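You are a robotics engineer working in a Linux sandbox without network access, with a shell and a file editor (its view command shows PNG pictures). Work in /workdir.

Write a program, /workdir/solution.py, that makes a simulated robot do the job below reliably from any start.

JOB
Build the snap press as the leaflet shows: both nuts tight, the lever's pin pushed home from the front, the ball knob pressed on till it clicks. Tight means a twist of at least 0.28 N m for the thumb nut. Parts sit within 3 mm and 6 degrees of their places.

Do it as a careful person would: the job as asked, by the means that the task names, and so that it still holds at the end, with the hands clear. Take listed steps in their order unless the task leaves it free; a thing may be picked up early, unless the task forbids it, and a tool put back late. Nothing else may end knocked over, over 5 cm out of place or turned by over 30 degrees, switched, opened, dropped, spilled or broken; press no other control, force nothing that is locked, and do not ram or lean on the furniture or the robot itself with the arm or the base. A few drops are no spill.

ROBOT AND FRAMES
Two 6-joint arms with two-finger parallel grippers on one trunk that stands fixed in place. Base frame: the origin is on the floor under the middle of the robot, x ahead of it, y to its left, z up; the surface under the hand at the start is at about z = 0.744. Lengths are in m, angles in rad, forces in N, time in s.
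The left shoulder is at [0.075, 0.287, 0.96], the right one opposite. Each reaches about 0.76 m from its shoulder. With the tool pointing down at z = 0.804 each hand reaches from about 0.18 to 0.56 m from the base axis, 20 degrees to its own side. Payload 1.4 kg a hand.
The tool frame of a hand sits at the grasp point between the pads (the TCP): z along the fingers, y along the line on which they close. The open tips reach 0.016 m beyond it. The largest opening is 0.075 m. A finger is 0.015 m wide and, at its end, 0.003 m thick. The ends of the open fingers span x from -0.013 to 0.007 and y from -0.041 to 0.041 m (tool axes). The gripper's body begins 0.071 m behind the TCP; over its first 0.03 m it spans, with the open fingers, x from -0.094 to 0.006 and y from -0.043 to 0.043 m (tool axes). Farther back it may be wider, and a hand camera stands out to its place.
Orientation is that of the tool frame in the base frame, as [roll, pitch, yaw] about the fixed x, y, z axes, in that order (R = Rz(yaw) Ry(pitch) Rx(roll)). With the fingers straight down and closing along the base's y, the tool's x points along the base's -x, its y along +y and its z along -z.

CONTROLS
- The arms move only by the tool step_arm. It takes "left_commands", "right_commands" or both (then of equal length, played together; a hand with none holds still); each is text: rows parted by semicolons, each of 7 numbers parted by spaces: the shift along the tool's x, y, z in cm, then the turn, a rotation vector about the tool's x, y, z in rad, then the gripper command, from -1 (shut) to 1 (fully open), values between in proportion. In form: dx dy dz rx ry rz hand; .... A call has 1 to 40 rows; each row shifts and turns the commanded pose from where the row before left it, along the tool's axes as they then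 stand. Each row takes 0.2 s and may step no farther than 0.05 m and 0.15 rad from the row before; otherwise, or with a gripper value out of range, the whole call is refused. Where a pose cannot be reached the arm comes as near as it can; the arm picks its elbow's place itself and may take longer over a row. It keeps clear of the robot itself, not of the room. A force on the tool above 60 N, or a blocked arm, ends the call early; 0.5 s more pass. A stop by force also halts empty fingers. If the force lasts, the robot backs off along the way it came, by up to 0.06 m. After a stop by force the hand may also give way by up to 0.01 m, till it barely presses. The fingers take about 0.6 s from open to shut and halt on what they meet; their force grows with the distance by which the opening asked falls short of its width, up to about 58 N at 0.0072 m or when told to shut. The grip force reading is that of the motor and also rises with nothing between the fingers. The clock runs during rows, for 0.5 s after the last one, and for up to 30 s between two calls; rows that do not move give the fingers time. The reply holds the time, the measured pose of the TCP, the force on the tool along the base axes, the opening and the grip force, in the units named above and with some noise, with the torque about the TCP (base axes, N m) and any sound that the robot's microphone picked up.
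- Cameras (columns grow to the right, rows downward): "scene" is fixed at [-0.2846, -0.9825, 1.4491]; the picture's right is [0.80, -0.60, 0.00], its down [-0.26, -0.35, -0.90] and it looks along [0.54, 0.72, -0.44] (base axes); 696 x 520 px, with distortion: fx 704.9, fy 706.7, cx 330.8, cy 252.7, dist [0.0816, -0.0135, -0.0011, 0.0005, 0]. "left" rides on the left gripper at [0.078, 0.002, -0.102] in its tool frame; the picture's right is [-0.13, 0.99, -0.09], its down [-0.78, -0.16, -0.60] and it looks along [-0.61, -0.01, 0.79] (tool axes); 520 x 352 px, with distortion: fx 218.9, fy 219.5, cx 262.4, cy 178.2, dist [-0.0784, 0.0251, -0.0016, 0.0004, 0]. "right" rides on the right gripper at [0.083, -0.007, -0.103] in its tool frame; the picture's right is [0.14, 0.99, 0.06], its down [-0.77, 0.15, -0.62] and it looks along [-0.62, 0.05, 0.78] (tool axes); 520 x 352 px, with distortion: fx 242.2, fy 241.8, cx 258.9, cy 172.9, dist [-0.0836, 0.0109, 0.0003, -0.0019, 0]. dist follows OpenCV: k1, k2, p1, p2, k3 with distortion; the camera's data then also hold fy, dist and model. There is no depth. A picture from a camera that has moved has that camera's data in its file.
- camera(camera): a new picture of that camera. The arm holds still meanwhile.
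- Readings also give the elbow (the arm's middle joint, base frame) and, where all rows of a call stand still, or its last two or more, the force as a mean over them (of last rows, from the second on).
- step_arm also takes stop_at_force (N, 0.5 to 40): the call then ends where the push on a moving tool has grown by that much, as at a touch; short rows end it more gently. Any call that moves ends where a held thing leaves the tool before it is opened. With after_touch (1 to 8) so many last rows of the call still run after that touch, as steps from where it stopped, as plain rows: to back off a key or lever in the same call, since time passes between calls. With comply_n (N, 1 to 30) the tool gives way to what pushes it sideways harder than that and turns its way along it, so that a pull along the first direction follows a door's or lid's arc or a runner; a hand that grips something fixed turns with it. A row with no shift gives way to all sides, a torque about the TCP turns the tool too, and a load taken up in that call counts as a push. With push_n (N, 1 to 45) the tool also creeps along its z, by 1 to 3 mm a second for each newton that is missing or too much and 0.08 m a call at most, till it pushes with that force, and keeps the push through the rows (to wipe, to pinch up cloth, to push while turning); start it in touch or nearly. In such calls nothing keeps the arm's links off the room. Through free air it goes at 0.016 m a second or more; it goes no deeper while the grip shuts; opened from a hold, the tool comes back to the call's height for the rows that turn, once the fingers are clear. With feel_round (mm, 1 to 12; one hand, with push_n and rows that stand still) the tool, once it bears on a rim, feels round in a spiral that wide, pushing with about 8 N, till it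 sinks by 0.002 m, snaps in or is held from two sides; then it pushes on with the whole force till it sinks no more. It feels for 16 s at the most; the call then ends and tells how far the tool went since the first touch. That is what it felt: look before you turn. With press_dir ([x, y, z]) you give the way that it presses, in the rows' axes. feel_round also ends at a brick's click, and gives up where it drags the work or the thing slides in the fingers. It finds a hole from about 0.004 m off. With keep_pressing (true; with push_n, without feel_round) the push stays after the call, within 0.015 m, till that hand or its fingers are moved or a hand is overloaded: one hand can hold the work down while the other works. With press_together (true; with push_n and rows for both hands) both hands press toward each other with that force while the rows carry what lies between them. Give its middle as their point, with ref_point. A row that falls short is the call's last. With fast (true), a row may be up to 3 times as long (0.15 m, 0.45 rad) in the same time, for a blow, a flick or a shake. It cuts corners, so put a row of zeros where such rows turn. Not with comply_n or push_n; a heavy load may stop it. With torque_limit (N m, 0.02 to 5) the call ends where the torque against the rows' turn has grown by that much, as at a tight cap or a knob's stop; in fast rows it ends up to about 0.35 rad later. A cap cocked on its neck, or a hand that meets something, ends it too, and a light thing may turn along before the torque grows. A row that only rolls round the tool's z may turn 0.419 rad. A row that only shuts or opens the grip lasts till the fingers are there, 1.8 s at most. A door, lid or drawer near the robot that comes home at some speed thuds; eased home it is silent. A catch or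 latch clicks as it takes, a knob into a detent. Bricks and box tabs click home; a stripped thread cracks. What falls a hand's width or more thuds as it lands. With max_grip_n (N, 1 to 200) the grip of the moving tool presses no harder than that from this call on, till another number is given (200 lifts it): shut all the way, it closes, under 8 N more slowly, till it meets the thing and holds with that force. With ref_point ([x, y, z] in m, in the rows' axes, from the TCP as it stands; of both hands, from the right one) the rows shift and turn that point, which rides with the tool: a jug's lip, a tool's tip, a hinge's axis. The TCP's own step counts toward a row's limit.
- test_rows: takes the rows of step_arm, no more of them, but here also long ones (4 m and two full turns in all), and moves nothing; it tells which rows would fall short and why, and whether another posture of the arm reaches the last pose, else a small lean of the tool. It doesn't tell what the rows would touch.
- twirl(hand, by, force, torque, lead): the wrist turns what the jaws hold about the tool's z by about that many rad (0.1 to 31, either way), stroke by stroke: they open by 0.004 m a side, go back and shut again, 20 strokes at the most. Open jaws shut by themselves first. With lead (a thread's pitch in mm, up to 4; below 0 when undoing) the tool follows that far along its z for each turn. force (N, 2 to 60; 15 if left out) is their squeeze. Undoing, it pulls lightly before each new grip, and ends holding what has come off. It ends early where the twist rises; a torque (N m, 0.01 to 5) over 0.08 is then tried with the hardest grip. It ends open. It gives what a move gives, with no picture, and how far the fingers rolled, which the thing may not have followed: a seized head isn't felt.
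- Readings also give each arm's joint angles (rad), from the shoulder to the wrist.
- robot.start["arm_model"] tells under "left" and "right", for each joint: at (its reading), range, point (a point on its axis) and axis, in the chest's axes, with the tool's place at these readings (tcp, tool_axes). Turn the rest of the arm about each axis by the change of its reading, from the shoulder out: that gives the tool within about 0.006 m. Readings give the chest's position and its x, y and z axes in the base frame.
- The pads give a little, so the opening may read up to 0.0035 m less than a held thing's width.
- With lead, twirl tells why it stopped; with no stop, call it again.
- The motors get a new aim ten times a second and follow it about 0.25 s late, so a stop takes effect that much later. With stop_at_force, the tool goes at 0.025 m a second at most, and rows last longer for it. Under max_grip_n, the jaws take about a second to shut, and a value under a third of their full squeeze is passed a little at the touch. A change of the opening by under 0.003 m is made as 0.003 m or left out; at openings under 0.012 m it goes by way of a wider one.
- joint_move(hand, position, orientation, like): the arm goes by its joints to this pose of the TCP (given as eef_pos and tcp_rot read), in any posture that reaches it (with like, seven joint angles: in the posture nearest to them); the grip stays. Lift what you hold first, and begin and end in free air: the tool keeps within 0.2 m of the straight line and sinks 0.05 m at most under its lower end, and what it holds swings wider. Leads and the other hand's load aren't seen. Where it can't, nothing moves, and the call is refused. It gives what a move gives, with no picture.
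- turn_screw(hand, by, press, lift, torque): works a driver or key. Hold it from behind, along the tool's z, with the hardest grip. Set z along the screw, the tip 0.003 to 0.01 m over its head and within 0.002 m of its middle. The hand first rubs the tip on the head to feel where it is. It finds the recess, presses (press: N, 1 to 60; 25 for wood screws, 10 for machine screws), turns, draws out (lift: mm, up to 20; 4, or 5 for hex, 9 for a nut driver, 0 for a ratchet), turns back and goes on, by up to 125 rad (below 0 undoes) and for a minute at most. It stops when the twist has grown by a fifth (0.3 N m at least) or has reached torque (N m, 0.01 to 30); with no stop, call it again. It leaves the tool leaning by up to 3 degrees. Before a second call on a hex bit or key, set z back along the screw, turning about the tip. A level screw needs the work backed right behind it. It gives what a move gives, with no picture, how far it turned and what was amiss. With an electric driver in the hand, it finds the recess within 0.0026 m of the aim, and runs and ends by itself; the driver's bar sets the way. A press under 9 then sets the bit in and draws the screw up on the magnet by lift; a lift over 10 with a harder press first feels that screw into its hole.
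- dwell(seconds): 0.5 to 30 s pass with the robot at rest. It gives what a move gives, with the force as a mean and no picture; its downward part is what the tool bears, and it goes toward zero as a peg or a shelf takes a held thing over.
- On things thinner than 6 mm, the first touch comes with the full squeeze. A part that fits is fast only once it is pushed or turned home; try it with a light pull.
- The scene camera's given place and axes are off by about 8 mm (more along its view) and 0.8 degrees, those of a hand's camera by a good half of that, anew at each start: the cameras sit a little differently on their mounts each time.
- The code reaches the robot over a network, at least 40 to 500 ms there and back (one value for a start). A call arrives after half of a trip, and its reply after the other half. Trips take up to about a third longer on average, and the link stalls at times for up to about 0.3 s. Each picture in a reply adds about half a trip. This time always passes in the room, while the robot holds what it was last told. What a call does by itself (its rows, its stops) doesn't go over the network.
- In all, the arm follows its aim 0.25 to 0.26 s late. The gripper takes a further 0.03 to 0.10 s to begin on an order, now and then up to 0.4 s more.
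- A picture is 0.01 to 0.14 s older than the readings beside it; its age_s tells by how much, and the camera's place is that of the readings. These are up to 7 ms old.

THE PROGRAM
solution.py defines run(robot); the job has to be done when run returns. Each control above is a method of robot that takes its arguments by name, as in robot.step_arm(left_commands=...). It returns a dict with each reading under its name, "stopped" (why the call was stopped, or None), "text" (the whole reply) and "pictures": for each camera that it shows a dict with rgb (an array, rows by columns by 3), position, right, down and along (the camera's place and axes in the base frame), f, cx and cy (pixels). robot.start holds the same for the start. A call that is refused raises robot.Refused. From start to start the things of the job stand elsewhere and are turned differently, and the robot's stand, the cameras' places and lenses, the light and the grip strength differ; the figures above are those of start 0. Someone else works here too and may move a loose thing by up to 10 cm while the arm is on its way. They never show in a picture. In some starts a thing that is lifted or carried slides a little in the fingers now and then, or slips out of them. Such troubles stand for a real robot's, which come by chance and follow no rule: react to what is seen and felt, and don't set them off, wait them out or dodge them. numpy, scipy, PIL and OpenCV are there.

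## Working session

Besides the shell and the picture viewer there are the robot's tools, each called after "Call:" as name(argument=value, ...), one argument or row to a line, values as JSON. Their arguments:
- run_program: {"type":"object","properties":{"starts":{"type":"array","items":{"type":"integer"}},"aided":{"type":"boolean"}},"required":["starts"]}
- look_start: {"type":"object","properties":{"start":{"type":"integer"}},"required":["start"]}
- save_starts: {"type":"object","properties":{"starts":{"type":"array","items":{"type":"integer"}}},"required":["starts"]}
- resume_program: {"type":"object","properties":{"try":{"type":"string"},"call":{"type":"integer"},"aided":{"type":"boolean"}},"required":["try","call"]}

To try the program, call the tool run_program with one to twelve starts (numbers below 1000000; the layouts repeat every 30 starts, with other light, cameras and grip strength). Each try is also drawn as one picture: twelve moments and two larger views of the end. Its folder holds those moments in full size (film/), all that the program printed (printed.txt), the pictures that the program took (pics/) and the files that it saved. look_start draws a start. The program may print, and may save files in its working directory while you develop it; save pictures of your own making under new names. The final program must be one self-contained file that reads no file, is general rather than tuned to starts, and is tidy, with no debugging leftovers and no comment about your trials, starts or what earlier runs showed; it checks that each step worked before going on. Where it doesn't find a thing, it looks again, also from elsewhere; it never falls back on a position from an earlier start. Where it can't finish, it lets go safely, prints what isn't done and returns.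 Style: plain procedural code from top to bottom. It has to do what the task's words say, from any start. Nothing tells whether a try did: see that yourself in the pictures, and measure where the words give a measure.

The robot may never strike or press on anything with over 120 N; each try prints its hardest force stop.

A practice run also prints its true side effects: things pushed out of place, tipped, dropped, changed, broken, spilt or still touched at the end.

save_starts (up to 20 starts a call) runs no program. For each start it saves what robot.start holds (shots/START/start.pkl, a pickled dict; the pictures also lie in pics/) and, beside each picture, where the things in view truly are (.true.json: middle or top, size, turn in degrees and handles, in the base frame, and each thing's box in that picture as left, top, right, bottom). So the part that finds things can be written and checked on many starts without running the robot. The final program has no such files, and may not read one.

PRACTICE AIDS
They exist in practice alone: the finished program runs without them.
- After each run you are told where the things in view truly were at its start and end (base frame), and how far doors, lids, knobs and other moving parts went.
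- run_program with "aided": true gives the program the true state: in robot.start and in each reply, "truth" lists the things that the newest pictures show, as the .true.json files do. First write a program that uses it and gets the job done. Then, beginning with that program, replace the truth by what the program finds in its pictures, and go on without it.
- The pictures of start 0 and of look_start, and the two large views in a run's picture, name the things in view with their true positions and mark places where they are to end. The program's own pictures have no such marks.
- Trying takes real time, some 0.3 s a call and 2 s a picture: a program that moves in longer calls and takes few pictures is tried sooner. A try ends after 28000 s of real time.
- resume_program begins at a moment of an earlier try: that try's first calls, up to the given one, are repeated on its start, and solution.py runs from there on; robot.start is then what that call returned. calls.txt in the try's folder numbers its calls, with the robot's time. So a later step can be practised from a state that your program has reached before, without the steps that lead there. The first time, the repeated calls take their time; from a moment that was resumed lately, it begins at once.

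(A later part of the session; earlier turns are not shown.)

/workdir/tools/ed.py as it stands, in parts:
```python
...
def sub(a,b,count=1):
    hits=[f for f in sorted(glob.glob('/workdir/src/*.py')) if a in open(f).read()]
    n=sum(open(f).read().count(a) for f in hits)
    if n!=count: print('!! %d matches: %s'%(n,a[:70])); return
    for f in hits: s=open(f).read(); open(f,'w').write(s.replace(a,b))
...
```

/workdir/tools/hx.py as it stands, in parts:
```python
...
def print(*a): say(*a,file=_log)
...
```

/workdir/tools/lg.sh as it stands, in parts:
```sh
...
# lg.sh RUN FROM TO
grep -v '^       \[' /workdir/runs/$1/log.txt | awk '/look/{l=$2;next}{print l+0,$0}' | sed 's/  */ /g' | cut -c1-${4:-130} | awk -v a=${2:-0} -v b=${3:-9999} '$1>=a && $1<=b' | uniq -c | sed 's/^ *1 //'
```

```bash
cd /workdir; cat src/m_job.py src/l_nuts.py
```

```text
# ---------------------------------------------------------------- the job


def set_in(name):
    take(name)
    hands = insert(name)
    sink(name, 0, 8)
    move_part(name, offset_of(name) - 0.002 * EZ, force=-2 * EZ)
    watch(name, hands)
    if np.max(np.abs(offset_of(name) + 0.002 * EZ) - (0.004, 0.004, 0.006)) > 0 and len(things[name]['tried']) % 3:
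        draw_back(name)
        raise Trouble('the %s does not go home' % name)
    find_in_seat(name, let_go(name, hands))


def screw_on(name):
    if things[name]['hand'] or things[name]['lost'] or not is_engaged(name):
        take(name)
        hand, grasp = things[name]['hand'], inverse(things[name]['frame'])
        costs = np.convolve(np.minimum(stroke_costs(name, hand, grasp, arms[hand]['width']), 50), (1, 2, 4, 4, 3, 3, 3, 1, 1)[::-1], 'valid')
        things[name]['frame'] = inverse(STROKE[costs.argmin() + 2] @ grasp)
        if not find_in_seat(name, let_go(name, insert(name))):
            raise Trouble('the %s is not to be seen on its stud' % name)
    tighten(name)


def bed_down(lever, hands):
    """Pushes the lever onto the floor of the clevis and against its end wall, where the holes are in line."""
    for push in (1.5, 3, 5):
        move_part(lever, (0, 0.005, 0.012), force=np.zeros(3))
        move_part(lever, (0, 0.005, -0.001), force=-push * EZ)
        sink(lever, 0.001, 4)
        move_part(lever, (0, -0.003, -0.001), force=(0, -push - 0.5, -1))
        watch(lever, hands)
        print('   place', rel(lever).round(1))
        if (np.abs(offset_of(lever)) < (0.004, 0.004, 0.003)).all():
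            return
    draw_back(lever)
    raise Trouble('the lever does not go home')


def is_guided(pin):
    """Whether the pin keeps its place while it is nudged to every side."""
    depth = offset_of(pin) * EZ
    places = [move_part(pin, depth, force=2 * push)[:2] for push in (EX, -EX, EY, -EY, np.zeros(3))]
    print('   guided', (np.ptp(places, axis=0) * 1000).round(1))
    return np.ptp(places, axis=0).max() < 0.009


def hinge(lever, pin):
    """One hand holds the lever in the clevis while the other pushes the pin home."""
    if not (length(offset_of(lever) / (2, 1, 1)) < 0.0065 and is_engaged(pin) and offset_of(pin)[2] < 0.015):
        if is_engaged(pin):
            take(pin)
            draw_back(pin)
        take(lever)
        bed_down(lever, HANDS if is_engaged(lever) and things[pin]['hand'] else insert(lever))
        take(pin)
        if not things[lever]['hand']:
            raise Trouble('the lever had to be set aside for the pin')
        insert(pin)
    take(pin)
    for most in (28, 34):
        press_in(pin, -0.01, most)
        move_part(pin, offset_of(pin) * EZ, force=np.zeros(3))
        if not is_guided(pin):
            draw_back(pin)
            raise Trouble('the pin is beside its hole')
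        watch(pin, HANDS)
        print('   pressed', rel(pin).round(1))
        if offset_of(pin)[2] > 0.015 or not is_engaged(pin):
            raise Trouble('the pin does not pass the lever')
        if offset_of(pin)[2] < 0.0012:
            break
    shots = sum((let_go(name, [things[name]['hand']]) for name in (pin, lever) if things[name]['hand']), [])
    # The pin may have slid back in the fingers; only a view from above tells how deep it sits.
    further = shots.copy()
    look_at(pin, thing_beads(pin, seat_of(pin))[0], 0.12, further, 0.9)
    find_in_seat(pin, further[-1:])
    find_in_seat(lever, shots)


def bore_evidence(shot, frames):
    """How much a picture speaks for each frame of the knob, by a dark spot where its bore would be; 0 where it does not show."""
    seen_as = inverse(shot['camera']) @ frames
    points = apply(seen_as, np.vstack([radius * spokes(0, EZ) for radius in (0.003, 0.007)]))
    pixels = points[..., :2] / points[..., 2:] * shot['f'] + CANVAS / 2
    bore, rim = np.split(np.log(np.maximum(sample(shot['rgb'], pixels)[..., 0], 0) + 5), 2, 1)
    hidden = depth_behind(shot['camera'][:3, 3], frames[:, :3, 3], shot['grippers'], 3) > 0
    facing = (unit(seen_as[:, :3, 3]) * seen_as[:, :3, 2]).sum(1) > 0.35
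    return (np.percentile(rim, 25, 1) - np.percentile(bore, 75, 1) - 0.15) * (facing & ~hidden & sample(shot['valid'], pixels).all(1))


def find_bore(name):
    """Shows a knob that may have rolled to the other hand's camera, till its bore is seen."""
    hand, thing = things[name]['hand'], things[name]
    turns = scaled(shift(z=13.8) @ pose(rotvec=Rotation.random(6000, 0).as_rotvec()) @ shift(z=-13.8), thing['size'])
    evidence = bore_evidence(look(hand), frame_of(name) @ turns)
    for roll in (90, -90, 0, 60, -60):
        if evidence.max() > 0.2:
            break
        park(OTHER[hand])
        go(hand, joints_for(hand, shift(0.42, 0, 1.04) @ pointing(-50 * np.sign(FOOT[hand][1]), 85, roll)))
        if face(OTHER[hand], (frame_of(name) @ turns[np.argsort(-evidence)[:600]] @ shift(z=-0.003))[:, :3, 3], 0.13):
            evidence += bore_evidence(look(OTHER[hand]), frame_of(name) @ turns)
    print('bore', evidence.max().round(2), np.round(np.arccos(turns[evidence.argmax(), 2, 2]) / DEG), (evidence == 0).mean().round(2))
    thing['frame'] = thing['frame'] @ turns[(evidence + 0.03 * turns[:, 2, 2]).argmax()]
    loosen(name, doubt_of(1, 1, 4, 4))


def knob_swing():
    return (inverse(seat_of('lever')) @ frame_of('knob'))[0, 3]


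def press_on(name):
    """Presses the knob on till it clicks, and leaves the lever in the middle of its sideways play."""
    if things[name]['handled'] and not is_engaged(name):
        if not things[name]['hand']:
            pick_up(name, hold_for(name))
        find_bore(name)
    take(name)
    hand, hands = things[name]['hand'], insert(name)
    clicked = press_in(name, -0.012, 44) and things[name]['fast']
    move_part(name, offset_of(name) * EZ, force=np.zeros(3))
    if not clicked:
        draw_back(name)
        raise Trouble('the knob does not click')
    aim = arms[hand]['tool']
    for _ in range(6):
        watch(name, hands)
        print('   swing %.1f' % (knob_swing() * 1000))
        if abs(knob_swing()) < 0.001:
            break
        aim = seat_of('lever') @ turn(EZ, np.clip(0.25 * knob_swing() / MM, -1, 1)) @ inverse(seat_of('lever')) @ aim
        glide(hand, aim, 0.004, np.zeros(6))
    loosen('lever', LEVER_PLAY)
    find_in_seat(name, let_go(name, hands))


def is_done(name):
    thing = things[name]
    seated = not thing['lost'] and not thing['hand'] and is_engaged(name) and offset_of(name)[2] < (0.0025 if kind_of(name) == 'nut' else 0.002)
    return seated and (thing['fast'] or kind_of(name) not in ('nut', 'knob')) and (name != 'knob' or abs(knob_swing()) < 0.0025)


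def carry_out(step, *names):
    """Repeats a step, now and then with a fresh grasp, till its parts are seen in their seats."""
    for attempt in range(14):
        try:
            empty_hands(names)
            for name in names:
                if attempt % 4 == 3 and things[name]['hand'] and not is_engaged(name):
                    set_aside(name, 30)
            for other in SEATS:
                if things[other]['lost']:
                    seek(other)
            if all(map(is_done, names)):
                for name in names:
                    print('DONE', name, rel(name).round(1))
                    believe_on(name, *SEATS[name][:2], doubt_of(0.3, 0.3, 2, 2) if name == 'lever' else doubt_of(0.3, 0.3, 0.3, 0.3))
                    things[name]['built'] = True
                return
            step(*names)
        except Trouble as trouble:
            print('Trying again:', trouble)
    raise Trouble('the %s cannot be fitted' % names[-1])


def stand_clear(hand):
    for _ in range(3):
        try:
            for name in held_by(hand):
                if is_engaged(name):
                    let_go(name, [])
                else:
                    set_aside(name)
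            park(hand)
            return
        except (Trouble, state['robot'].Refused) as trouble:
            print('The %s hand is not clear yet: %s' % (hand, trouble))


STEPS = [(set_in, name) for name in list(SEATS)[:8]] + [(screw_on, 'nut 1'), (screw_on, 'nut 2'), (hinge, 'lever', 'pin'), (press_on, 'knob')]


def run(robot):
    begin(robot)
    try:
        survey()
        for step in STEPS:
            carry_out(*step)
        print('The press is built.')
    except (Trouble, robot.Refused) as trouble:
        print('Stopped:', trouble)
        print('Not fitted:', ', '.join(name for name in SEATS if not things.get(name, {}).get('built')))
    if 'base' in things:
        stand_clear('right')
        stand_clear('left')
# ---------------------------------------------------------------- the nuts

TIGHT = 0.28
PITCH = 1.25
STEP = 7.5
STROKE = turn(EZ, -np.arange(0, 600, STEP))


def stroke_costs(name, hand, grasp, width):
    return cost_of(name, hand, seat_of(name) @ STROKE @ grasp, np.full(len(STROKE), width + 3 * JAW_PLAY), 0.02 * EZ)


def widest_stroke(name):
    """The hand that turns a nut farthest at one go, and its tool poses in the seat's frame."""
    strokes = []
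    for hand, grasp, width in [(hand, *hold) for hand in HANDS for hold in zip(*grasps_of(name, hand)[:2])]:
        costs = stroke_costs(name, hand, grasp, width)
        for limit in (1.2, 5):
            for run in np.split(np.arange(len(STROKE)), np.flatnonzero(costs > limit)):
                if len(run) > 3:
                    strokes.append((len(run) / limit * (limit + 0.8 - costs[run[1:]].mean()) / limit, hand, STROKE[run[1:]] @ grasp))
    if not strokes:
        raise Trouble('no hand can turn the ' + name)
    return max(strokes, key=lambda stroke: stroke[0])[1:]


def start_thread(name, mouth):
    """Turns a nut on a little and tries it with a light pull."""
    for angle in (0, -15, -30):
        low = move_part(name, (mouth - 0.003) * EZ, angle * DEG * EZ, -2.5 * EZ)
    high = move_part(name, low + 0.004 * EZ, -30 * DEG * EZ, 3.5 * EZ)
    return high[2] < low[2] + 0.0025 and length(high[:2]) < 0.006


def tighten(name):
    """Runs a nut down with a grip that slips on it once it is snug, then twists it tight with the full grip."""
    hand, tools = widest_stroke(name)
    arm, size, snug = arms[hand], things[name]['size'] * MM, False
    width, height = 28 * size, max(offset_of(name)[2], 0)
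    print('tighten', name, hand, len(tools), round(np.arccos(-tools[0, 2, 2]) / DEG), round(height * 1000, 1))
    park(OTHER[hand])
    arm['opening'] = width + 3 * JAW_PLAY
    go(hand, joints_wanted(hand, backed_off(seat_of(name) @ shift(z=height) @ tools[0], 0.035)))
    if look(hand)['seen'].get(name, 1) < 0.2:
        things[name]['lost'] = True
        raise Trouble('the %s is not to be seen on its stud' % name)
    for _ in range(int(16 * 360 / STEP / (len(tools) - 1))):
        stroke = seat_of(name) @ shift(z=max(height + 0.001, -0.0005)) @ tools
        glide(hand, stroke[0], 0.006)
        set_jaws(hand, 0 if snug else width - 0.003)
        if arm['width'] < width - 0.005:
            break
        for part in np.array_split(stroke[1:], len(stroke) - 1 if snug else 1):
            kept_hold = follow(hand, joints_wanted(hand, part), np.zeros(6))
            height -= len(part) * STEP / 360 * PITCH * size
            twist, squeeze = arm['torque'][2], arm['squeeze']
            print('      stroke %.1f mm %.2f Nm' % (height * 1000, twist), arm['width'], arm['squeeze'], arm['force'])
            if twist > 2 * TIGHT:
                break
        if snug and twist > 2 * TIGHT:
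            things[name]['fast'] = True
            break
        set_jaws(hand, width + 3 * JAW_PLAY)
        follow(hand, joints_wanted(hand, stroke[::-1]))
        snug = twist > 0.6 * TIGHT or height < -0.003 or not kept_hold or squeeze < 2
    withdraw(hand, width + 3 * JAW_PLAY)
    seen = find_in_seat(name, [look(hand, ['base', 'head'])], things[name]['fast'])
    # This view from above tells little of its height: a nut that seems high is sought from the sides.
    things[name]['lost'] = not seen or offset_of(name)[2] > 0.0015
```

```bash
cd /workdir; cat tools/nuts.py; for s in 150 134 140 177 158 114 115 116 118 121 124 125; do echo "== $s"; grep -E 'tighten|stroke|heard' runs/055_start$s/log.txt | awk '/tighten/{printf "\n%s %s:",$2,$3;next} /heard/{printf " [%s]",$0;next} {printf " %s",$4}' | sed 's/ 0\./ ./g; s/ -0\./ -./g' | cut -c1-300; echo; done
```

```text
import glob,re,sys,numpy as np
def nums(s): return np.array([float(x) for x in s.split()])
for d in sorted(sum((glob.glob('/workdir/runs/%s*'%a) for a in sys.argv[1:]),[])):
    cur=None; rows=[]; out=[]
    for l in open(d+'/log.txt'):
        if l.startswith('CHECKPOINT'):
            cur='nut' in l and l.split()[4]; rows=[]
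            if cur: out.append('N%s:'%cur)
        if not cur: continue
        m=re.findall(r'\[(.*?)\]',l)
        if l.startswith('       [') and len(m)==5:
            r=[nums(x) for x in m]; rows.append(r)
            if r[1][2]>1.5 and len(rows)>4:
                dr=[x for x in rows[:-4] if x[1][2]==-2.5][-9:]; lo=rows[-2]
                out.append('%.0f>%.1f(%d,r%.1f)+%.1f/%.0f'%(max(x[2][2] for x in dr),lo[2][2],len(dr),np.hypot(*lo[2][:2]),r[2][2]-lo[2][2],r[4][2])); rows=[]
        if l.startswith('entered'): out.append('OK')
    print(d[14:].replace('_start',''),' '.join(out)[:420])
== 150

nut 1: .04 .02 .01 .02 .02 .02 .02 .07 .04 -.02 .02 .17 .49 .24 .42 .60
nut 2: .04 .07 .02 .07 .02 .05 .01 .06 .03 .02 .05 .03 -.01 .03 .00 .03 .01 .05 .03 .02 .07 .04 .05 .05 .06 .21 .19 .30 .10 .32 .53 .52 .38 .22 .51 .57 [   [994]  heard: snap]

== 134

nut 1: .02 .01 -.03 .02 .00 .02 .03 .06 .13 .15 .22 .26 .21 .50 .50 .67
nut 2: .03 .02 .03 .03 .01 .08 .07 .01 .05 .00 .07 .04 .06 .05 .04 .02 .03 .08 .03 .14 .04 .19 .35 .44 .44 .40 .15 .51 .48 .34 .21 .50 .69 [   [841]  heard: snap]

== 140

nut 1: -.03 .03 .05 .04 .01 .04 .03 .03 .30 .41 .55 .77
nut 2: .00 -.02 .02 .02 .00 .02 .03 .00 .02 .02 .03 .01 .00 .01 .03 .01 .03 .02 .19 .47 .60 [   [1201]  heard: snap]

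== 177

nut 1: .04 .02 .04 .02 .03 .05 .03 .02 .12 .13 -.01 .31 .52 .39 .17 .40 .64
nut 2: .04 .06 .02 .02 .08 .06 .03 .01 .05 .04 .00 .01 .02 .03 .05 .06 .01 .13 .13 .15 .22 .14 .17 .20 .22 .43 .55 .40 .33 .18 .56 .48 .31 .17 .50 .40 .05 .50 .37 .33 .11 .42 .47 .34 .13 .51 .55 .38 .15 .45 .60 [   [934]  heard: snap]

== 158
 [   [299] stopped in row 9 (right hand): the held thing left the tool; the commanded pose is now the measured one heard: thud | stopped in row 9 (right hand): the held thing left the tool; the commanded pose is now the measured one]
nut 1: .00 .03 -.01 .00 .04 .03 .06 .04 .01 .02 .00 .01 .07 .03 .05 .20 .58
nut 2: .04 .04 .01 .07 .02 .04 .01 .06 .07 .03 -.02 .02 .05 -.01 .03 -.01 .02 .05 .00 .03 .00 .12 .05 .13 .06 .09 .07 .08 .12 .12 .18 .32 .31 .87 [   [1039]  heard: snap]

== 114

nut 1: -.01 .03 .00 .05 .01 .01 .01 .04 .06 .03 .02 .07 .03 .05 .05
nut 1: .07 .76
nut 2: .03 .03 .06 .03 .04 .01 .07 .05 .07 .01 .01 .01 .09 .03 .04 .02 .05 .06 .01 .03 .05 -.01 .03 .04 .03 .28 -.30 .56 .42 .41 .51 .87 [   [998]  heard: snap]

== 115

nut 1: .05 .05 .01 .03 -.01 .02 .01 .04 .02 -.04 .01 .05 .05 .11 .04 .42 .53 .67
nut 2: -.01 .03 .00 .04 .00 .03 .04 .01 .03 .03 .06 .06 .06 .01 .04 .03 .04 -.03 .06 .00 .10 .13 .17 .12 .25 .32 .29 .38 .50 .35 .24 .42 .54 .42 .25 .37 .67 [   [994]  heard: snap]

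== 116

nut 1: .01 .02 .02 .02 .02 .03 .06 .04 .04 .00 .34 .41 .68
nut 2: .03 .00 .03 -.01 -.03 .00 .02 .01 .02 .01 .03 .04 .07 .04 -.02 .01 .00 .01 .00 .00 .04 .00 .05 .17 .38 .51 .78 [   [968]  heard: snap]

== 118

nut 1: .01 -.01 .05 .06 .03 .03 .01 -.01 .17 .53 .69
nut 2: .03 .01 .07 -.01 .06 .03 .05 .02 .00 .06 .04 .04 .03 .03 .01 .00 .06 -.01 .06 .04 .36 .30 .63 [   [854]  heard: snap]

== 121

nut 1: .02 .05 .05 .00 .04 .04 .04 .08 .00 .02 .31 .44 .81
nut 2: -.02 .03 .06 .05 .06 -.01 .06 .02 .03 -.02 .01 .08 .00 .08 .04 .06 .07 .06 .14 .03 .03 .05 .02 .05 .06 .03 .04 .07 .25 .21 .39 .55 .78 [   [972]  heard: snap]

== 124

nut 1: .04 .01 .04 .03 .03 .05 .05 .08 -.01 .01 .01 .01
nut 1: .04 .03 .04
nut 1: .03
nut 1: .11 .19 .23 .26 .43 .56 .46 .81
nut 2: .02 .03 .06 .06 .03 .06 .02 .02 .03 .06 .05 .03 .00 .04 .01 .04 .07 -.01 -.03 .07 .33 .20 .31 .56 .74 [   [1022]  heard: snap]

== 125

nut 1: -.02 .05 -.01 .00 .00 .00 .05 .03 .14 .06 .02 .44 .68
nut 2: .05 .06 .06 .02 .04 .02 .00 .03 .02 .05 .00 .07 .00 .03 .06 .01 .04 .01 .12 .10 .14 .12 .16 .13 .12 .04 .10 .13 .09 .17 .32 .22 .32 .49 .68 [   [905]  heard: snap]
```

```bash
cd /workdir; python - <<E
import glob,re,numpy as np
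for d in sorted(glob.glob('runs/04[1-9]_*')+glob.glob('runs/05*')):
    try: L=open(d+'/log.txt').read().split('\n')
    except: continue
    cur=None;res=[]
    for l in L:
        if l.startswith('tighten'): cur=[l.split()[2],int(l.split()[4]),[]];res.append(cur)
        elif 'stroke' in l and 'Nm' in l and cur:
            t=l.split(); cur[2].append((float(t[3]),float(t[6])))
    for n,k,rows in res:
        hard=[t for t,s in rows if s>25]
        if len(hard)>14: print(d[5:],n,k,len(hard),'max',max(hard),'n>.42',sum(t>.42 for t in hard),'squeeze',max(s for t,s in rows))
E
grep -A60 'tighten nut 2' runs/055_start177/log.txt | grep stroke | sed -n 15,40p
```

```text
041_start40 1 17 32 max 0.55 n>.42 8 squeeze 51.5
041_start40 1 17 24 max 0.57 n>.42 7 squeeze 51.8
041_start40 2 8 32 max 1.06 n>.42 7 squeeze 51.6
041_start48 1 27 31 max 0.58 n>.42 3 squeeze 56.4
043_start69 2 8 20 max 0.6 n>.42 3 squeeze 58.5
043_start79 2 11 15 max 0.68 n>.42 1 squeeze 58.8
045_start103 2 16 36 max 0.67 n>.42 6 squeeze 51.4
045_start80 1 33 15 max 0.59 n>.42 4 squeeze 52.6
050_start85 1 20 20 max 0.06 n>.42 0 squeeze 55.6
052_start128 2 13 58 max 0.65 n>.42 13 squeeze 51.7
055_start134 2 16 15 max 0.69 n>.42 6 squeeze 58.4
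055_start177 2 16 30 max 0.6 n>.42 11 squeeze 55.5
      stroke 0.5 mm 0.05 Nm 0.0263 9.4 [-0.5 -0.3  1.1]
      stroke 0.1 mm 0.06 Nm 0.0265 15.3 [-2.  -2.   1.6]
      stroke -0.2 mm 0.01 Nm 0.0265 15.3 [-1.7 -2.2 -0.5]
      stroke -0.6 mm 0.13 Nm 0.0263 14.5 [-1.5 -1.4 -0.4]
      stroke -1.0 mm 0.13 Nm 0.0263 13.8 [-0.3 -1.8  0.3]
      stroke -1.4 mm 0.15 Nm 0.0261 14.0 [ 0.8 -1.4 -0.1]
      stroke -1.8 mm 0.22 Nm 0.0259 13.5 [ 0.3 -0.5  1.1]
      stroke -1.8 mm 0.14 Nm 0.0259 55.2 [ 1.8  0.9 -0.2]
      stroke -1.8 mm 0.17 Nm 0.0259 54.9 [0.6 0.2 1. ]
      stroke -1.8 mm 0.20 Nm 0.0259 55.4 [ 1.  -0.5  0. ]
      stroke -1.9 mm 0.22 Nm 0.0256 54.5 [2.2 0.9 0.5]
      stroke -1.9 mm 0.43 Nm 0.0254 55.5 [ 1.7 -0.1  2.1]
      stroke -1.9 mm 0.55 Nm 0.0257 55.0 [ 2.1 -0.5 -0.7]
      stroke -1.9 mm 0.40 Nm 0.0259 55.0 [ 2.1  0.6 -1.1]
      stroke -2.0 mm 0.33 Nm 0.0259 54.8 [-0.5 -0.9  1.5]
      stroke -2.0 mm 0.18 Nm 0.0256 55.4 [0.4 0.  1.1]
      stroke -2.0 mm 0.56 Nm 0.0256 55.3 [ 2.7  0.6 -0.1]
      stroke -2.0 mm 0.48 Nm 0.0259 54.8 [1.8 0.3 0.9]
      stroke -2.1 mm 0.31 Nm 0.0259 55.0 [ 1.6  0.  -0.1]
      stroke -2.1 mm 0.17 Nm 0.0256 55.0 [-0.1 -0.5  0.5]
      stroke -2.1 mm 0.50 Nm 0.0256 54.9 [ 1.2 -1.9  0.1]
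      stroke -2.1 mm 0.40 Nm 0.0259 55.4 [ 1.3 -2.1 -0.7]
      stroke -2.2 mm 0.05 Nm 0.0256 55.2 [0.2 1.2 0.2]
      stroke -2.2 mm 0.50 Nm 0.0256 54.9 [1.6 1.2 2.3]
      stroke -2.2 mm 0.37 Nm 0.0259 55.0 [ 2.1  1.6 -0.7]
      stroke -2.2 mm 0.33 Nm 0.0259 54.8 [1.9 2.1 0.8]
```

```bash
cd /workdir; cat tools/ed.py; cd tools; python - <<E
from ed import *
sub("    arm, size, snug = arms[hand], things[name]['size'] * MM, False\n","    arm, size, snug, firm = arms[hand], things[name]['size'] * MM, False, 0\n")
sub("""            if twist > 2 * TIGHT:
                break
        if snug and twist > 2 * TIGHT:
""","""            # Pads that grip poorly slip before the twist is twice what is asked for; then less will do, felt four times.
            firm += snug and twist > 1.5 * TIGHT
            if twist > 2 * TIGHT or firm == 4:
                break
        if snug and (twist > 2 * TIGHT or firm == 4):
""")
E
cd ..; cat src/j_handling.py
```

```text
import glob
def sub(a,b,count=1):
    hits=[f for f in sorted(glob.glob('/workdir/src/*.py')) if a in open(f).read()]
    n=sum(open(f).read().count(a) for f in hits)
    if n!=count: print('!! %d matches: %s'%(n,a[:70])); return
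    for f in hits: s=open(f).read(); open(f,'w').write(s.replace(a,b))
def func(text):
    """replaces the top-level function of the same name"""
    import re
    text=text.strip('\n')+'\n\n\n'; name=re.match(r'def (\w+)',text).group(1)
    for f in sorted(glob.glob('/workdir/src/*.py')):
        s=open(f).read(); m=re.search(r'^def %s\(.*?(?=^\S|\Z)'%name,s,re.S|re.M)
        if m: open(f,'w').write(s[:m.start()]+text+s[m.end():]); return
    print('!! no function',name)
# ---------------------------------------------------------------- taking and setting down

LEVER_PLAY = doubt_of(0, 0, 1.5, 1.5)
DRAWN_BY = {'die table': [(0, 0, 10)], 'fence': [(0, 28, 27), (0, -28, 27)]}


def widest_opening(hand, tool, least):
    """How far the fingers can open at a pose without coming close to anything."""
    openings = np.minimum(least + np.arange(0, 0.017, 0.002), OPEN)
    gaps = np.hstack([gaps_of(hand, np.tile(joints_wanted(hand, backed_off(tool, distance)), (len(openings), 1)), openings)[0]
                      for distance in (0, 0.02, 0.035)])
    return openings[(gaps > np.minimum(gaps[0], 0.008) - 0.0005).all(1).cumprod().sum() - 1]


def close_in(hand, tool, tolerance):
    """Glides to a pose, and again while the fingers stand to one side of it."""
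    for _ in range(4):
        glide(hand, tool, 0.005)
        if abs((tool - arms[hand]['tool'])[:3, 3] @ tool[:3, 1]) < tolerance:
            break


def first_view(hand, tool):
    """A posture some way behind a grasp in which the arm keeps clear of the room."""
    shifts = RANDOM.normal(size=(60, 3)) * np.linspace(0, 0.03, 60)[:, None]
    views = within_reach(joints_wanted(hand, pose(shifts) @ backed_off(tool, 0.09)))
    gaps = gaps_of(hand, views, arms[hand]['opening'])[0].min(1)
    return views[np.argmax(np.minimum(gaps, 0.016) - 0.1 * length(shifts))]


def approach(name, hand, grasp, opening):
    """Brings the fingers to a thing, looking on the way whether it is still there."""
    arm, loose, shots = arms[hand], not things[name]['hand'], []
    if loose:
        park(OTHER[hand])
    arm['opening'] = min(opening + 0.02, OPEN)
    for distance, least in ((0.09, 0.4), (0.035, 0.35), (0.005, 0.25)):
        tool = frame_of(name) @ grasp
        if distance > 0.05:
            go(hand, first_view(hand, tool))
        elif distance > 0.01:
            arm['opening'] = opening and widest_opening(hand, tool, opening)
            go(hand, joints_wanted(hand, backed_off(tool, distance)))
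        else:
            for stage in (0.024, 0.014, distance):
                close_in(hand, backed_off(tool, stage), (arm['opening'] - opening) / 4 + 0.0015)
        shots.append(look(hand))
        missing = shots[-1]['seen'].get(name, 1) <= least - 0.08 * (kind_of(name) in FAINT)
        if missing or loose and turn_if_reversed(name, shots):
            things[name]['lost'] = loose and (missing or not confirm(name, shots))
            glide(hand, backed_off(arm['tool'], max(0.035 - distance, 0)), 0.008)
            raise Trouble('the %s is not where it was' % name)
    for _ in range(3):
        if length((frame_of(name) @ grasp - arm['tool'])[:3, 3]) > 0.002:
            glide(hand, frame_of(name) @ grasp, 0.003)


def withdraw(hand, opening):
    set_jaws(hand, opening)
    glide(hand, backed_off(arms[hand]['tool'], 0.035), 0.008)


def grip(name, hold):
    hand, grasp, width = hold['hand'], hold['grasp'], hold['width']
    arm, thing = arms[hand], things[name]
    set_jaws(hand, 0)
    print('grip', name, hand, 'w %.1f %.1f s %.3f' % (width * 1000, arm['width'] * 1000, things[name]['size']), ((frame_of(name) @ hold['entry'] - arm['tool'])[:3, 3] * 1000).round(1))
    if not -0.004 < arm['width'] - width < 0.002:
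        withdraw(hand, hold['opening'])
        thing['lost'] = not thing['hand']
        thing['missed'].append(frame_of(name) @ hold['entry'])
        raise Trouble('the fingers missed the ' + name)
    if name == 'die table' and abs(arm['width'] - 0.052 * thing['size']) < 0.002:
        fuse(slopes_of(name)[6:], np.log([(arm['width'] + 0.00085) / 0.052 / thing['size']]), 0.002)
    slopes = tool_slopes(hand, frame_of(name)[:3, 3])
    slopes[:6], slopes[6] = 0, slopes_of(name)[6]
    miss = difference(inverse(arm['tool']) @ frame_of(name) @ hold['entry'], pose()) * (1, 0, 1, 0, 1, 0)
    believe(name, arm['tool'] @ nudged(pose(), miss) @ inverse(grasp), thing['size'], slopes, np.array([1, 0.4, 1, 10, 20, 10, 0]) * MM, hand)


def follow_slide(name, shots):
    """Fits a held thing to pictures; where it fits badly, tries whether it has slid or turned in the fingers."""
    before, shares = snapshot(), shares_of(name, shots)
    if min(shares, default=1) <= 0.4 and name != 'pin':
        guesses = [(max(np.mean(shares) + 0.1, 0.46) + 0.08 * is_engaged(name), snapshot())]
        for x, z, angle in RANDOM.normal(size=(50, 3)) * (0.002, 0.002, 16):
            recall(before)
            things[name]['frame'] = shift(x, 0, PAD + z) @ turn(EY, angle) @ shift(z=-PAD) @ things[name]['frame']
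            loosen(name, np.array([2, 0.3, 2, 10, 70, 10, 0]) * MM)
            guesses.append((sum(shares_of(name, shots)[:len(shares)]) / len(shares) - abs(angle) / 1000, snapshot()))
        print('slid?', name, np.round(shares, 2), np.round([guesses[0][0], max(guess[0] for guess in guesses[1:])], 2))
        recall(max(guesses, key=lambda guess: guess[0])[1])


def watch(name, hands):
    """Looks how a held thing sits in the fingers and by the press."""
    thing, held = things[name], things[name]['frame']
    if name == 'knob':
        loosen('lever', LEVER_PLAY)
    shots = [look(hand, built()) for hand in hands]
    loosen(name, doubt_of(0.05, 0.05, 0.1, 0.1))
    follow_slide(name, sorted(shots, key=lambda shot: shot['hand'] != thing['hand']))
    if name == 'pin':
        # These views tell where the end of its head is, but not how it is turned.
        thing['frame'] = pose((thing['frame'] - held)[:3] @ (0, 0, 0.013, 1)) @ held
    if abs(difference(thing['frame'], held)[4]) > 10 * DEG:
        raise Trouble('the %s has turned in the fingers' % name)
    if not is_engaged(name) and turn_if_reversed(name, shots):
        raise Trouble('the %s lies the other way round' % name)


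def shaft_evidence(shot, frame):
    """How straight the stripes of light and shade run along the pin's shaft, if the pin has this frame; 0 where it does not show."""
    size, head = things['pin']['size'], things['pin']['shape']['solids'][:1]
    pixels, shown = sightings(shot, apply(frame, np.outer(np.arange(-25, -2), EZ) * size * MM), all_bodies(['pin']) + [(head, frame, size)])
    course, radius = pixels[-1] - pixels[0], 0.0045 / length((frame - shot['camera'])[:3, 3]) * shot['f'] + 1
    span = length(course) * shown.mean()
    if span < 5:
        return 0
    across = np.outer(np.arange(-radius, radius, 0.5), unit(course)[::-1] * (1, -1))
    slopes = np.diff(sample(shot['image'], pixels[shown, None] + across, cv2.INTER_CUBIC)[..., 0])
    return ((slopes.mean(0) ** 2).sum() / ((slopes ** 2).mean(0).sum() + 10) - 0.35) * min(span / 15, 1)


def has_turned(pin):
    """Shows the pin from the side to the other hand's camera, before several backgrounds, to see whether it has turned."""
    hand, held, angles = things[pin]['hand'], things[pin]['frame'], np.r_[0, np.arange(11, 136), -np.arange(11, 136)]
    middle, rises = pose(held[:3] @ (0, 0, 0.007, 1)), np.linspace(0, 0.024, 9)
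    holds, evidence = middle @ turn(EY, angles) @ inverse(middle) @ held, 0.65 * (angles == 0) - np.abs(angles) / 200
    views = within_reach(joints_wanted(hand, shift(z=rises / 2) @ backed_off(arms[hand]['tool'], rises[:, None])))
    farthest = np.cumprod(gaps_to_room(*arm_beads(hand, views[1:], arms[hand]['width'])).min(1) > 0.0065).sum()
    for view in views[[farthest, farthest // 2, 0]]:
        arrive(hand, view)
        shot = look(OTHER[hand], built())
        evidence += [shaft_evidence(shot, frame) for frame in arms[hand]['tool'] @ holds]
    print('shaft', angles[evidence.argmax()], evidence[0].round(2), evidence[1:].max().round(2), angles[1 + evidence[1:].argmax()])
    things[pin]['frame'] = holds[evidence.argmax()]
    return evidence.argmax() > 0


def pick_up(name, hold):
    hand = hold['hand']
    print('pick', name, hand, round(hold['cost'], 1), 'skew %.0f' % (length(difference(hold['entry'], hold['grasp'])[3:]) / DEG))
    if np.isinf(hold['cost']):
        raise Trouble('no grasp reaches the ' + name)
    approach(name, hand, hold['entry'], hold['opening'])
    lift, things[name]['handled'] = lift_for(name), True
    grip(name, hold)
    glide(hand, pose(lift) @ arms[hand]['tool'], 0.005, np.zeros(6))
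    watch(name, [hand])


def let_go(name, hands):
    """Opens the hand and draws it back; gives what the hands see then."""
    hand = things[name]['hand']
    believe(name, frame_of(name), things[name]['size'], slopes_of(name), doubt_of(1, 1, 1.5, 1.5))
    glide(hand, arms[hand]['tool'], load=np.zeros(6))
    withdraw(hand, arms[hand]['width'] + 2 * JAW_PLAY)
    return [look(hand, [other for other in present() if other != name]) for hand in hands]


def put_down(name, frame):
    hand = things[name]['hand']
    park(OTHER[hand])
    go(hand, joints_wanted(hand, tool_for(name, shift(z=0.02) @ frame)))
    watch(name, [hand])
    for height in (0.008, -0.003):
        glide(hand, tool_for(name, shift(z=height) @ frame), 0.004, np.zeros(6))
    shots = let_go(name, [hand])
    things[name]['rests'] += 1
    believe(name, frame, things[name]['size'], slopes_of('base', frame[:3, 3]), doubt_of(3, 0.5, 1, 3))
    confirm(name, shots)


def tool_for(name, frame):
    return frame @ inverse(things[name]['frame'])


def lowered_as_held(name, places):
    """For a part that cannot be stood up as it is held: the frame in which it comes nearest to the table at one of these places."""
    hand, opening = things[name]['hand'], arms[things[name]['hand']]['width'] + 2 * JAW_PLAY
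    which, yaws, pitches = grid(range(len(places)), (-60, -30, 0, 30, 60), (0, 20, 40))
    tools = pointing(yaws, pitches)
    part, (centres, radii) = thing_beads(name, tools @ things[name]['frame'])[0], gripper_beads(hand, opening)
    lowest = np.minimum(part[..., 2].min(1), (apply(tools, centres)[..., 2] - 2 * np.minimum(radii, 0.015)).min(1) - 0.002)
    spots = thing_beads(name, places[which])[0].mean(1) - part.mean(1)
    tools = shift(*spots.T[:2], table_height() - lowest) @ tools
    costs = cost_of(name, hand, tools, np.full(len(tools), opening), 0.02 * EZ) + 50 * (part[..., 2].mean(1) - lowest)
    costs -= 100 * gaps_to_room(*thing_beads(name, tools @ things[name]['frame']), [name], floor=False).min(1)
    if np.isinf(costs).all():
        raise Trouble('there is no room for the ' + name)
    return tools[costs.argmin()] @ things[name]['frame']


def set_aside(name, limit=np.inf):
    """Sets a held part down where it is best taken up again, unless that costs more than a limit."""
    hand, held, choices = things[name]['hand'], things[name]['frame'], [(1000, None)]
    if is_engaged(name):
        draw_back(name)
    for enough in (4, 5, 7, 10, 30):
        _, places, onward = onward_costs(name, True)
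        # If the fingertips meet the table first, the part is let go just above it.
        for height, toll in ((0, 0), (0.003, 1)):
            costs, tools = costs_at(name, hand, shift(z=height) @ places, 0.02 * EZ, inverse(held)[None], np.array([arms[hand]['width']]))
            choices += zip(costs[:, 0] + toll + np.minimum(onward, 100), shift(z=-height) @ tools[:, 0] @ held)
        cost, frame = min(choices, key=lambda choice: choice[0])
        if cost < enough:
            break
    print('aside', name, round(cost, 1))
    if cost < limit:
        put_down(name, lowered_as_held(name, places) if frame is None else frame)
    return cost < limit


def empty_hands(keep):
    for name in reversed(SEATS):
        if things[name]['hand'] and name not in keep:
            set_aside(name)


def hand_over(name, limit):
    """Passes a held part to the other hand, if they can meet and it costs less than a limit."""
    giver = things[name]['hand']
    empty_hands([name])
    offer, hold = meeting(name, min(limit, 1000))
    if hold:
        park(hold['hand'])
        go(giver, offer)
        watch(name, [giver])
        approach(name, hold['hand'], hold['entry'], hold['opening'])
        grip(name, hold)
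        withdraw(giver, arms[giver]['width'] + 2 * JAW_PLAY)
        watch(name, [hold['hand'], giver])
    return bool(hold)


def ready_for_seat(name, good):
    """Whether the held thing can reach its seat; if not, it is set down or handed over for a better grasp."""
    hand, grasp = things[name]['hand'], inverse(things[name]['frame'])
    (cost,), (tool,) = costs_at_seat(name, hand, grasp[None], np.array([arms[hand]['width']]), 1.6 * things[name]['slack'])
    print('carry', name, round(cost, 1), round(things[name]['slack'], 2))
    if cost > good and (set_aside(name, min(2 * cost, PASSING + 2 * good))
                        or 2 * cost > PASSING and (hand_over(name, 2 * cost - PASSING / 2) or set_aside(name, 2 * cost))):
        return False
    things[name]['frame'] = inverse(tool) @ seat_of(name)
    return True


def draw_near(name):
    """Draws a part that no grasp reaches towards the robot, with the shut fingertips in one of its holes."""
    frame, count = frame_of(name), 4000
    hand = min(HANDS, key=lambda hand: length(frame[:3, 3] - FOOT[hand]))
    outward = unit((frame[:3, 3] - FOOT[hand]) * (1, 1, 0))
    yaws, pitches, rolls, swerves, spans = RANDOM.uniform((-50, 15, -100, -70, 0.02), (50, 70, 100, 70, 0.08), (count, 5)).T
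    holes = apply(frame, np.array(DRAWN_BY[name]) * things[name]['size'] * MM)
    tools = pointing(np.arctan2(outward[1], outward[0]) / DEG + yaws, pitches, rolls)
    tools = pose(RANDOM.choice(holes, count)) @ tools @ shift(-0.005 * np.cos(rolls * DEG), 0, -0.016)
    pulls = apply(turn(EZ, swerves), -outward[None])[:, 0] * spans[:, None]
    costs = cost_of(name, hand, tools, np.zeros(count), pulls) + np.abs(rolls) / 100 + 40 * pulls @ outward
    costs[np.abs(pulls @ frame[:3, 0]) > (0.25 if name == 'fence' else 1) * spans] = np.inf
    room = [gaps_to_room(*thing_beads(name, pose(pulls * part) @ frame), [name], floor=False).min(1) for part in (0, 0.5, 1)]
    costs[np.minimum(*room[1:]) < np.minimum(room[0], 0.012)] = np.inf
    best = costs.argmin()
    print('draw', name, round(costs[best], 1), np.round([yaws[best], pitches[best], rolls[best]]), (pulls[best] * 1000).round())
    if np.isfinite(costs[best]):
        approach(name, hand, inverse(frame) @ shift(z=0.006) @ tools[best], 0)
        start = frame_of(name) @ inverse(frame) @ tools[best]
        for part in (0, 0.5, 1):
            glide(hand, pose(part * pulls[best]) @ start, 0.004, torques_for(hand, start[:3, 3], -2.5 * EZ))
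        glide(hand, shift(z=0.03) @ arms[hand]['tool'], 0.006, np.zeros(6))
        things[name].update(frame=pose(pulls[best]) @ frame, lost=True)


def gap_between(name, frames, other):
    (centres, radii), size = thing_beads(name, frames), things[other]['size'] * MM
    return (distance_to(things[other]['shape']['solids'], apply(inverse(frame_of(other)), centres) / size) * size - radii).min()


def move_away(name):
    hold = hold_for(name, aside=True)
    if hold['cost'] < 30:
        pick_up(name, hold)
        set_aside(name)


def uncover(name):
    """Moves the head, which is large enough to hide a part, so that the part is next sought where the head lay."""
    if 'head' in present() and not things['head']['built']:
        things[name]['frame'] = frame_of('head')
        move_away('head')


def clear_around(name, margin):
    """Sets aside the parts that lie on the base, or nearer than a margin to the way by which a part is lifted."""
    for other in SEATS:
        if other != name and other in present() and not things[other]['built'] and not things[other]['hand'] and not is_engaged(other):
            lifted = shift(z=np.arange(4, 21, 4) * MM) @ frame_of(name)
            on_base = gap_between(other, shift(z=-0.005) @ frame_of(other), 'base') < -0.0015
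            if on_base or gap_between(name, lifted, other) < margin and kind_of(other) not in ON_PEGS:
                move_away(other)


def hold_for(name, aside=False):
    """Finds a good hold on a part; failing that, looks closer, makes room round the part and draws it nearer."""
    for remedy in range(6):
        if remedy == 2:
            empty_hands([])
        if things[name]['lost'] or remedy == 1:
            seek(name)
        if things[name]['lost']:
            empty_hands([])
            uncover(name)
            raise Trouble('the %s is not to be seen' % name)
        if not aside and not is_engaged(name):
            clear_around(name, 0.04 if remedy == 2 else -0.001)
        hold = choose_grasp(name, aside)
        far = name in DRAWN_BY and min(length(frame_of(name)[:2, 3] - at[:2]) for at in FOOT.values()) > 0.54
        if hold['cost'] < (30 if remedy > 3 or remedy and not far else 8):
            break
        if 2 <= remedy < 5 and far:
            draw_near(name)
    return hold


def take(name):
    """Gets a part into a hand in such a way that it can go to its seat."""
    things[name]['slack'] = slack_for(name)
    for good in (2.5, 4, 5, 7, 12, 30):
        if not things[name]['hand']:
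            pick_up(name, hold_for(name))
        if is_engaged(name) or ready_for_seat(name, good):
            return
    raise Trouble('the %s does not come to hand' % name)
```

```bash
cd /workdir; cat src/f_motion.py src/g_clear.py
```

```text
# ---------------------------------------------------------------- moving
# A joint rests anywhere within its friction's play around its command. So commands lead the wanted
# angles by a bias and by that play, both of which are learnt from the moves made in free air.

WEIGHTS = {'die table': 0.5, 'fence': 0.8, 'guide bar': 1.6, 'ram': 0.4, 'head': 2.0, 'lever': 1.6}
STRIDE = np.array([0.08, 0.08, 0.08, 0.13, 0.13, 0.14])


class Trouble(Exception):
    """A step did not work."""


def foot_error(hand, frames):
    errors = arms[hand]['errors']
    step = errors[10:16] + errors[17:23] + np.zeros(frames.shape[:-2] + (6,))
    step[..., :3] += np.cross(errors[13:16], frames[..., :3, 3] - FOOT[hand])
    return step


def joints_wanted(hand, tool):
    """The joint readings at which the tool truly has this pose."""
    return joints_for(hand, nudged(tool, -foot_error(hand, tool))) - arms[hand]['to_joints'] @ arms[hand]['errors']


def check_holds():
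    for name, thing in things.items():
        if thing['hand'] and arms[thing['hand']]['width'] < 0.004:
            believe(name, frame_of(name), thing['size'], slopes_of(name), doubt_of(5, 5, 5, 5))
            thing['lost'] = True
            raise Trouble('the %s slipped out' % name)


def command(hand, aims, **options):
    """Sends commanded tool poses as rows."""
    arm, rows = arms[hand], []
    for aim in aims:
        step = difference(aim, arm['aim'])
        count = int(max(length(step[:3]) / 0.048, length(step[3:]) / 0.145)) + 1
        for _ in range(count):
            local = in_axes_of(arm['aim'])[:6, :6] @ step / count
            rows.append(' '.join('%.6f' % value for value in (*local[:3] * 100, *local[3:], 2 * arm['opening'] / OPEN - 1)))
            arm['aim'] = nudged(arm['aim'], step / count)
    for first in range(0, len(rows), 40):
        reply = state['robot'].step_arm(**{hand + '_commands': ';'.join(rows[first:first + 40])}, **options)
        take_readings(reply)
        if 'knob' in held_by(hand) and re.search('heard:.*(snap|click)', reply['text']):
            things['knob']['fast'] = True
        # A stop sets the commanded pose of both arms to the measured one.
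        for halted in arms.values() if reply['stopped'] else [arm] * ('out of reach' in reply['text']):
            halted.update(aim=halted['read'], load=np.zeros(6), adrift=True)
        check_holds()
        if arm['aim'] is arm['read']:
            return False
    return True


def reset_aim(hand):
    """After a stop the commanded pose is only roughly known; this sets it to where the tool is."""
    arm, where = arms[hand], [list(state['readings'][hand + key]) for key in ('_eef_pos', '_tcp_rot', '_joint angles')]
    try:
        reply = state['robot'].joint_move(hand=hand, position=where[0], orientation=where[1], like=where[2])
    except state['robot'].Refused:
        return
    arm.update(aim=arm['read'], adrift=bool(reply['stopped']))
    take_readings(reply)
    check_holds()


def payload(hand, joints):
    """The joint torques that bear what a hand holds."""
    torques, tool = np.zeros(6), tool_at(hand, joints)
    for name in held_by(hand):
        middle = apply(tool @ things[name]['frame'], things[name]['shape']['middle'][None] * MM)[0]
        torques += WEIGHTS.get(name, 0) * (lever_arm(middle - tool[:3, 3]) @ jacobian(hand, joints))[2]
    return torques


def follow(hand, path, load=None):
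    """Takes the joints through these angles, one set a row, while their extra torques rise to the load."""
    arm = arms[hand]
    heading = np.clip(np.diff(np.vstack([arm['joints'], path]), axis=0) / 0.001, -1, 1)
    loads = np.linspace(arm['load'], np.zeros(6) if load is None else load, len(path) + 1)[1:]
    leads = arm['bias'] + heading * FRICTION + (loads + payload(hand, path[-1])) / STIFFNESS
    aims = tool_at(hand, np.clip(path + leads, LOWEST + 0.01, HIGHEST - 0.01))
    done = command(hand, [*aims, aims[-1]])
    if done and load is None and not arm['load'].any():
        arm['bias'] = np.clip(arm['bias'] + 0.2 * np.clip(path[-1] - arm['joints'], -0.01, 0.01), -0.02, 0.02)
    arm['load'] = loads[-1] * done
    return done


def glide(hand, tool, stride=0.012, load=None):
    """Moves the tool straight to a pose."""
    start = arms[hand]['tool']
    steps = between(np.zeros(6), difference(tool, start), stride * np.array([1, 1, 1, 8, 8, 8]))
    return follow(hand, joints_wanted(hand, nudged(start, steps)), load)


def torques_for(hand, point, force, torque=(0, 0, 0)):
    arm = arms[hand]
    return np.r_[force, torque] @ lever_arm(point - arm['tool'][:3, 3]) @ jacobian(hand, arm['joints'])


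def set_jaws(hand, opening):
    arms[hand]['opening'] = min(opening, OPEN)
    command(hand, [arms[hand]['aim']] * 3)


# ---------------------------------------------------------------- keeping clear
# The arm is a set of beads (x, y, z, radius), each in the frame of its link.


def beads(radius, xs, ys, zs):
    return np.transpose(grid(xs, ys, zs, radius)) * MM


FINGER_BEADS = np.vstack([beads(radius, np.linspace(far, near, count), 0.85 * radius, z) for z, far, near, radius, count in (
    (14, -4, 4, 2, 3), (10, -8, 4.5, 2.3, 3), (5, -12, 4, 2.8, 4), (-1, -16, 3.5, 3.3, 4), (-8, -21, 3, 4, 4),
    (-17, -26, 2, 5.5, 4), (-29, -32, 1, 8, 3), (-45, -40, -1, 12, 3), (-64, -82, -3, 13, 4))])
PALM_BEADS = np.vstack([beads(24, (-76, -44, -12), (-27, 0, 27), -84), beads(34, -44, 0, (-120, -150, -180))])
WRIST_BEADS = np.vstack([beads(44, 0, 0, 0), beads(36, (30, 74), 0, 40), beads(36, 74, 0, 64)])
FOREARM_BEADS = np.vstack([beads(55, 0, 0, 0), beads(40, np.linspace(40, 200, 5), 0, 60)])
TRUNK = [solid for piece in (box((-200, 160), (-460, 460), (780, 895)), *[rod(66, (-70, 60), at / MM) for at in FOOT.values()])
         for solid in piece[0]]
TABLE_FRONT, WALL_BEHIND, WALL_LEFT = -0.19, 0.3, 0.487
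FAR = 0.04
PARKED = {hand: joints_for(hand, shift(0.32, FOOT[hand][1] - 0.04, 1.035) @ pointing(-10, 8)) for hand in HANDS}


def gripper_beads(hand, opening):
    """Centres in the tool's frame for each opening, and radii."""
    camera = apply(arms[hand]['mount'], -0.012 * EZ[None])[0]
    stalk = np.c_[np.linspace((-0.01, 0, -0.125), camera, 5), (0.012, 0.012, 0.012, 0.012, 0.021)]
    every = np.vstack([FINGER_BEADS, FINGER_BEADS * (1, -1, 1, 1), PALM_BEADS, stalk])
    side = np.repeat((0.5, -0.5, 0), (len(FINGER_BEADS), len(FINGER_BEADS), len(PALM_BEADS) + len(stalk)))
    return every[:, :3] + np.outer(opening, side)[..., None] * EY, every[:, 3]


def thing_beads(name, frames):
    rim = things[name]['shape']['rim'] * things[name]['size'] * MM
    return apply(frames, rim[:, :3]), rim[:, 3]


def held_by(hand):
    return [name for name, thing in things.items() if thing['hand'] == hand]


def arm_beads(hand, joints, opening, without=()):
    frames = joint_frames(hand, joints + arms[hand]['to_joints'] @ arms[hand]['errors'])
    forearm, wrist, tool = [nudged(frames[k], foot_error(hand, frames[k])) for k in (2, 3, 6)]
    centres, radii = gripper_beads(hand, opening)
    groups = [(apply(tool, centres), radii), (apply(wrist, WRIST_BEADS[:, :3]), WRIST_BEADS[:, 3]),
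              (apply(forearm, FOREARM_BEADS[:, :3]), FOREARM_BEADS[:, 3])]
    groups += [thing_beads(name, tool @ things[name]['frame']) for name in held_by(hand) if name not in without]
    return np.concatenate([group[0] for group in groups], 1), np.hstack([group[1] for group in groups])


def gaps_to_room(centres, radii, without=(), floor=True):
    """How far beads are from the table, the walls, the trunk and the things."""
    points, radii = centres.reshape(-1, 3), np.broadcast_to(radii, centres.shape[:-1]).ravel()
    x, y, z = apply(inverse(frame_of('base')), points).T
    gaps = np.minimum(z if floor else 1, np.minimum(WALL_BEHIND - x, WALL_LEFT - y))
    x, y, z = points.T.copy()
    near = x < 0.2 + radii
    gaps[near] = np.minimum(gaps[near], distance_to(TRUNK, points[near] / MM) * MM)
    for name in present():
        if name not in without and not things[name]['hand']:
            form, frame, size = things[name]['shape'], frame_of(name), things[name]['size'] * MM
            corners = apply(frame, np.transpose(grid(*zip(form['low'], form['high']))) * size)
            low, high = corners.min(0) - FAR, corners.max(0) + FAR
            near = (y + radii > low[1]) & (y - radii < high[1]) & (x + radii > low[0]) & (x - radii < high[0]) & (z - radii < high[2])
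            if near.any():
                gaps[near] = np.minimum(gaps[near], distance_to(form['solids'], apply(inverse(frame), points[near]) / size) * size)
    return np.minimum(gaps - radii, FAR).reshape(centres.shape[:-1])


def gaps_of(hand, joints, opening, without=(), beside=None):
    """The gap and the radius of each bead in each posture; beside are the other arm's postures."""
    centres, radii = arm_beads(hand, joints, opening, without)
    gaps, other = gaps_to_room(centres, radii, without), arms[OTHER[hand]]
    others, sizes = arm_beads(OTHER[hand], other['joints'][None] if beside is None else beside, other['width'], without)
    others, sizes = others.reshape(-1, 3), np.tile(sizes, len(others))
    near = ((centres > others.min(0) - 0.1) & (centres < others.max(0) + 0.1)).all(-1)
    apart = np.ones(gaps.shape)
    apart[near] = np.hstack([(cdist(part, others) - 1.3 * sizes).min(1) for part in np.array_split(centres[near], near.sum() // 5000 + 1)])
    return np.minimum(gaps, apart - 1.3 * radii), radii


def within_reach(joints):
    joints = np.clip(joints, LOWEST + 0.05, HIGHEST - 0.05)
    bend = np.maximum(STRETCHED + 0.4 - joints[..., 2:3], 0)
    return joints + bend * (0, -0.5, 1, -0.5, 0, 0)


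def between(start, end, stride):
    count = int(np.max(np.abs(end - start) / stride)) + 1
    return start + np.outer(np.arange(1, count + 1) / count, end - start)


def through(stops, stride):
    return np.vstack([between(a, b, stride) for a, b in zip(stops, stops[1:])])


def free_way(hand, goal, detour):
    """Postures between which the joints can move straight, from the present one to the goal; or None."""
    arm = arms[hand]
    ends = np.array([arm['joints'], goal])
    tools, opening = tool_at(hand, ends), max(arm['width'], arm['opening'])
    needed = np.minimum(gaps_of(hand, ends, opening)[0].min(1), 0.012) - 0.001
    if needed[1] < -0.015 or room_to_move(goal) < -0.15:
        return None
    best, lowest = None, np.inf
    for attempt in range(detour, 400):
        if attempt >= 30 and lowest < 1000:
            break
        daring = min(attempt / 60, 1)
        lifts = np.c_[RANDOM.normal(size=(2, 2)) * 0.06 * daring, RANDOM.uniform(0, 0.16, 2) * (attempt > 0)]
        stops = within_reach(joints_for(hand, pose(lifts) @ tools) + RANDOM.normal(size=(2, 6)) * (0, 0, 0, 0.3, 0.3, 0.3) * daring)
        stops = np.vstack([ends[0], stops, ends[1]]) if attempt else ends
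        path = through(stops, STRIDE / 4)
        gaps = gaps_of(hand, path, opening)[0].min(1)
        from_ends = (np.abs(path[:, None] - ends) / STRIDE).max(2)
        lack = (np.minimum((needed + 0.004 * from_ends).min(1), 0.011) - gaps).max()
        cost = len(path) + 12 * ((1 - gaps / FAR) ** 2).sum() + (lack > 0) * 1000 * (1 + lack / MM)
        if cost < lowest and lack < 0.005:
            best, lowest = stops, cost
    return best
```

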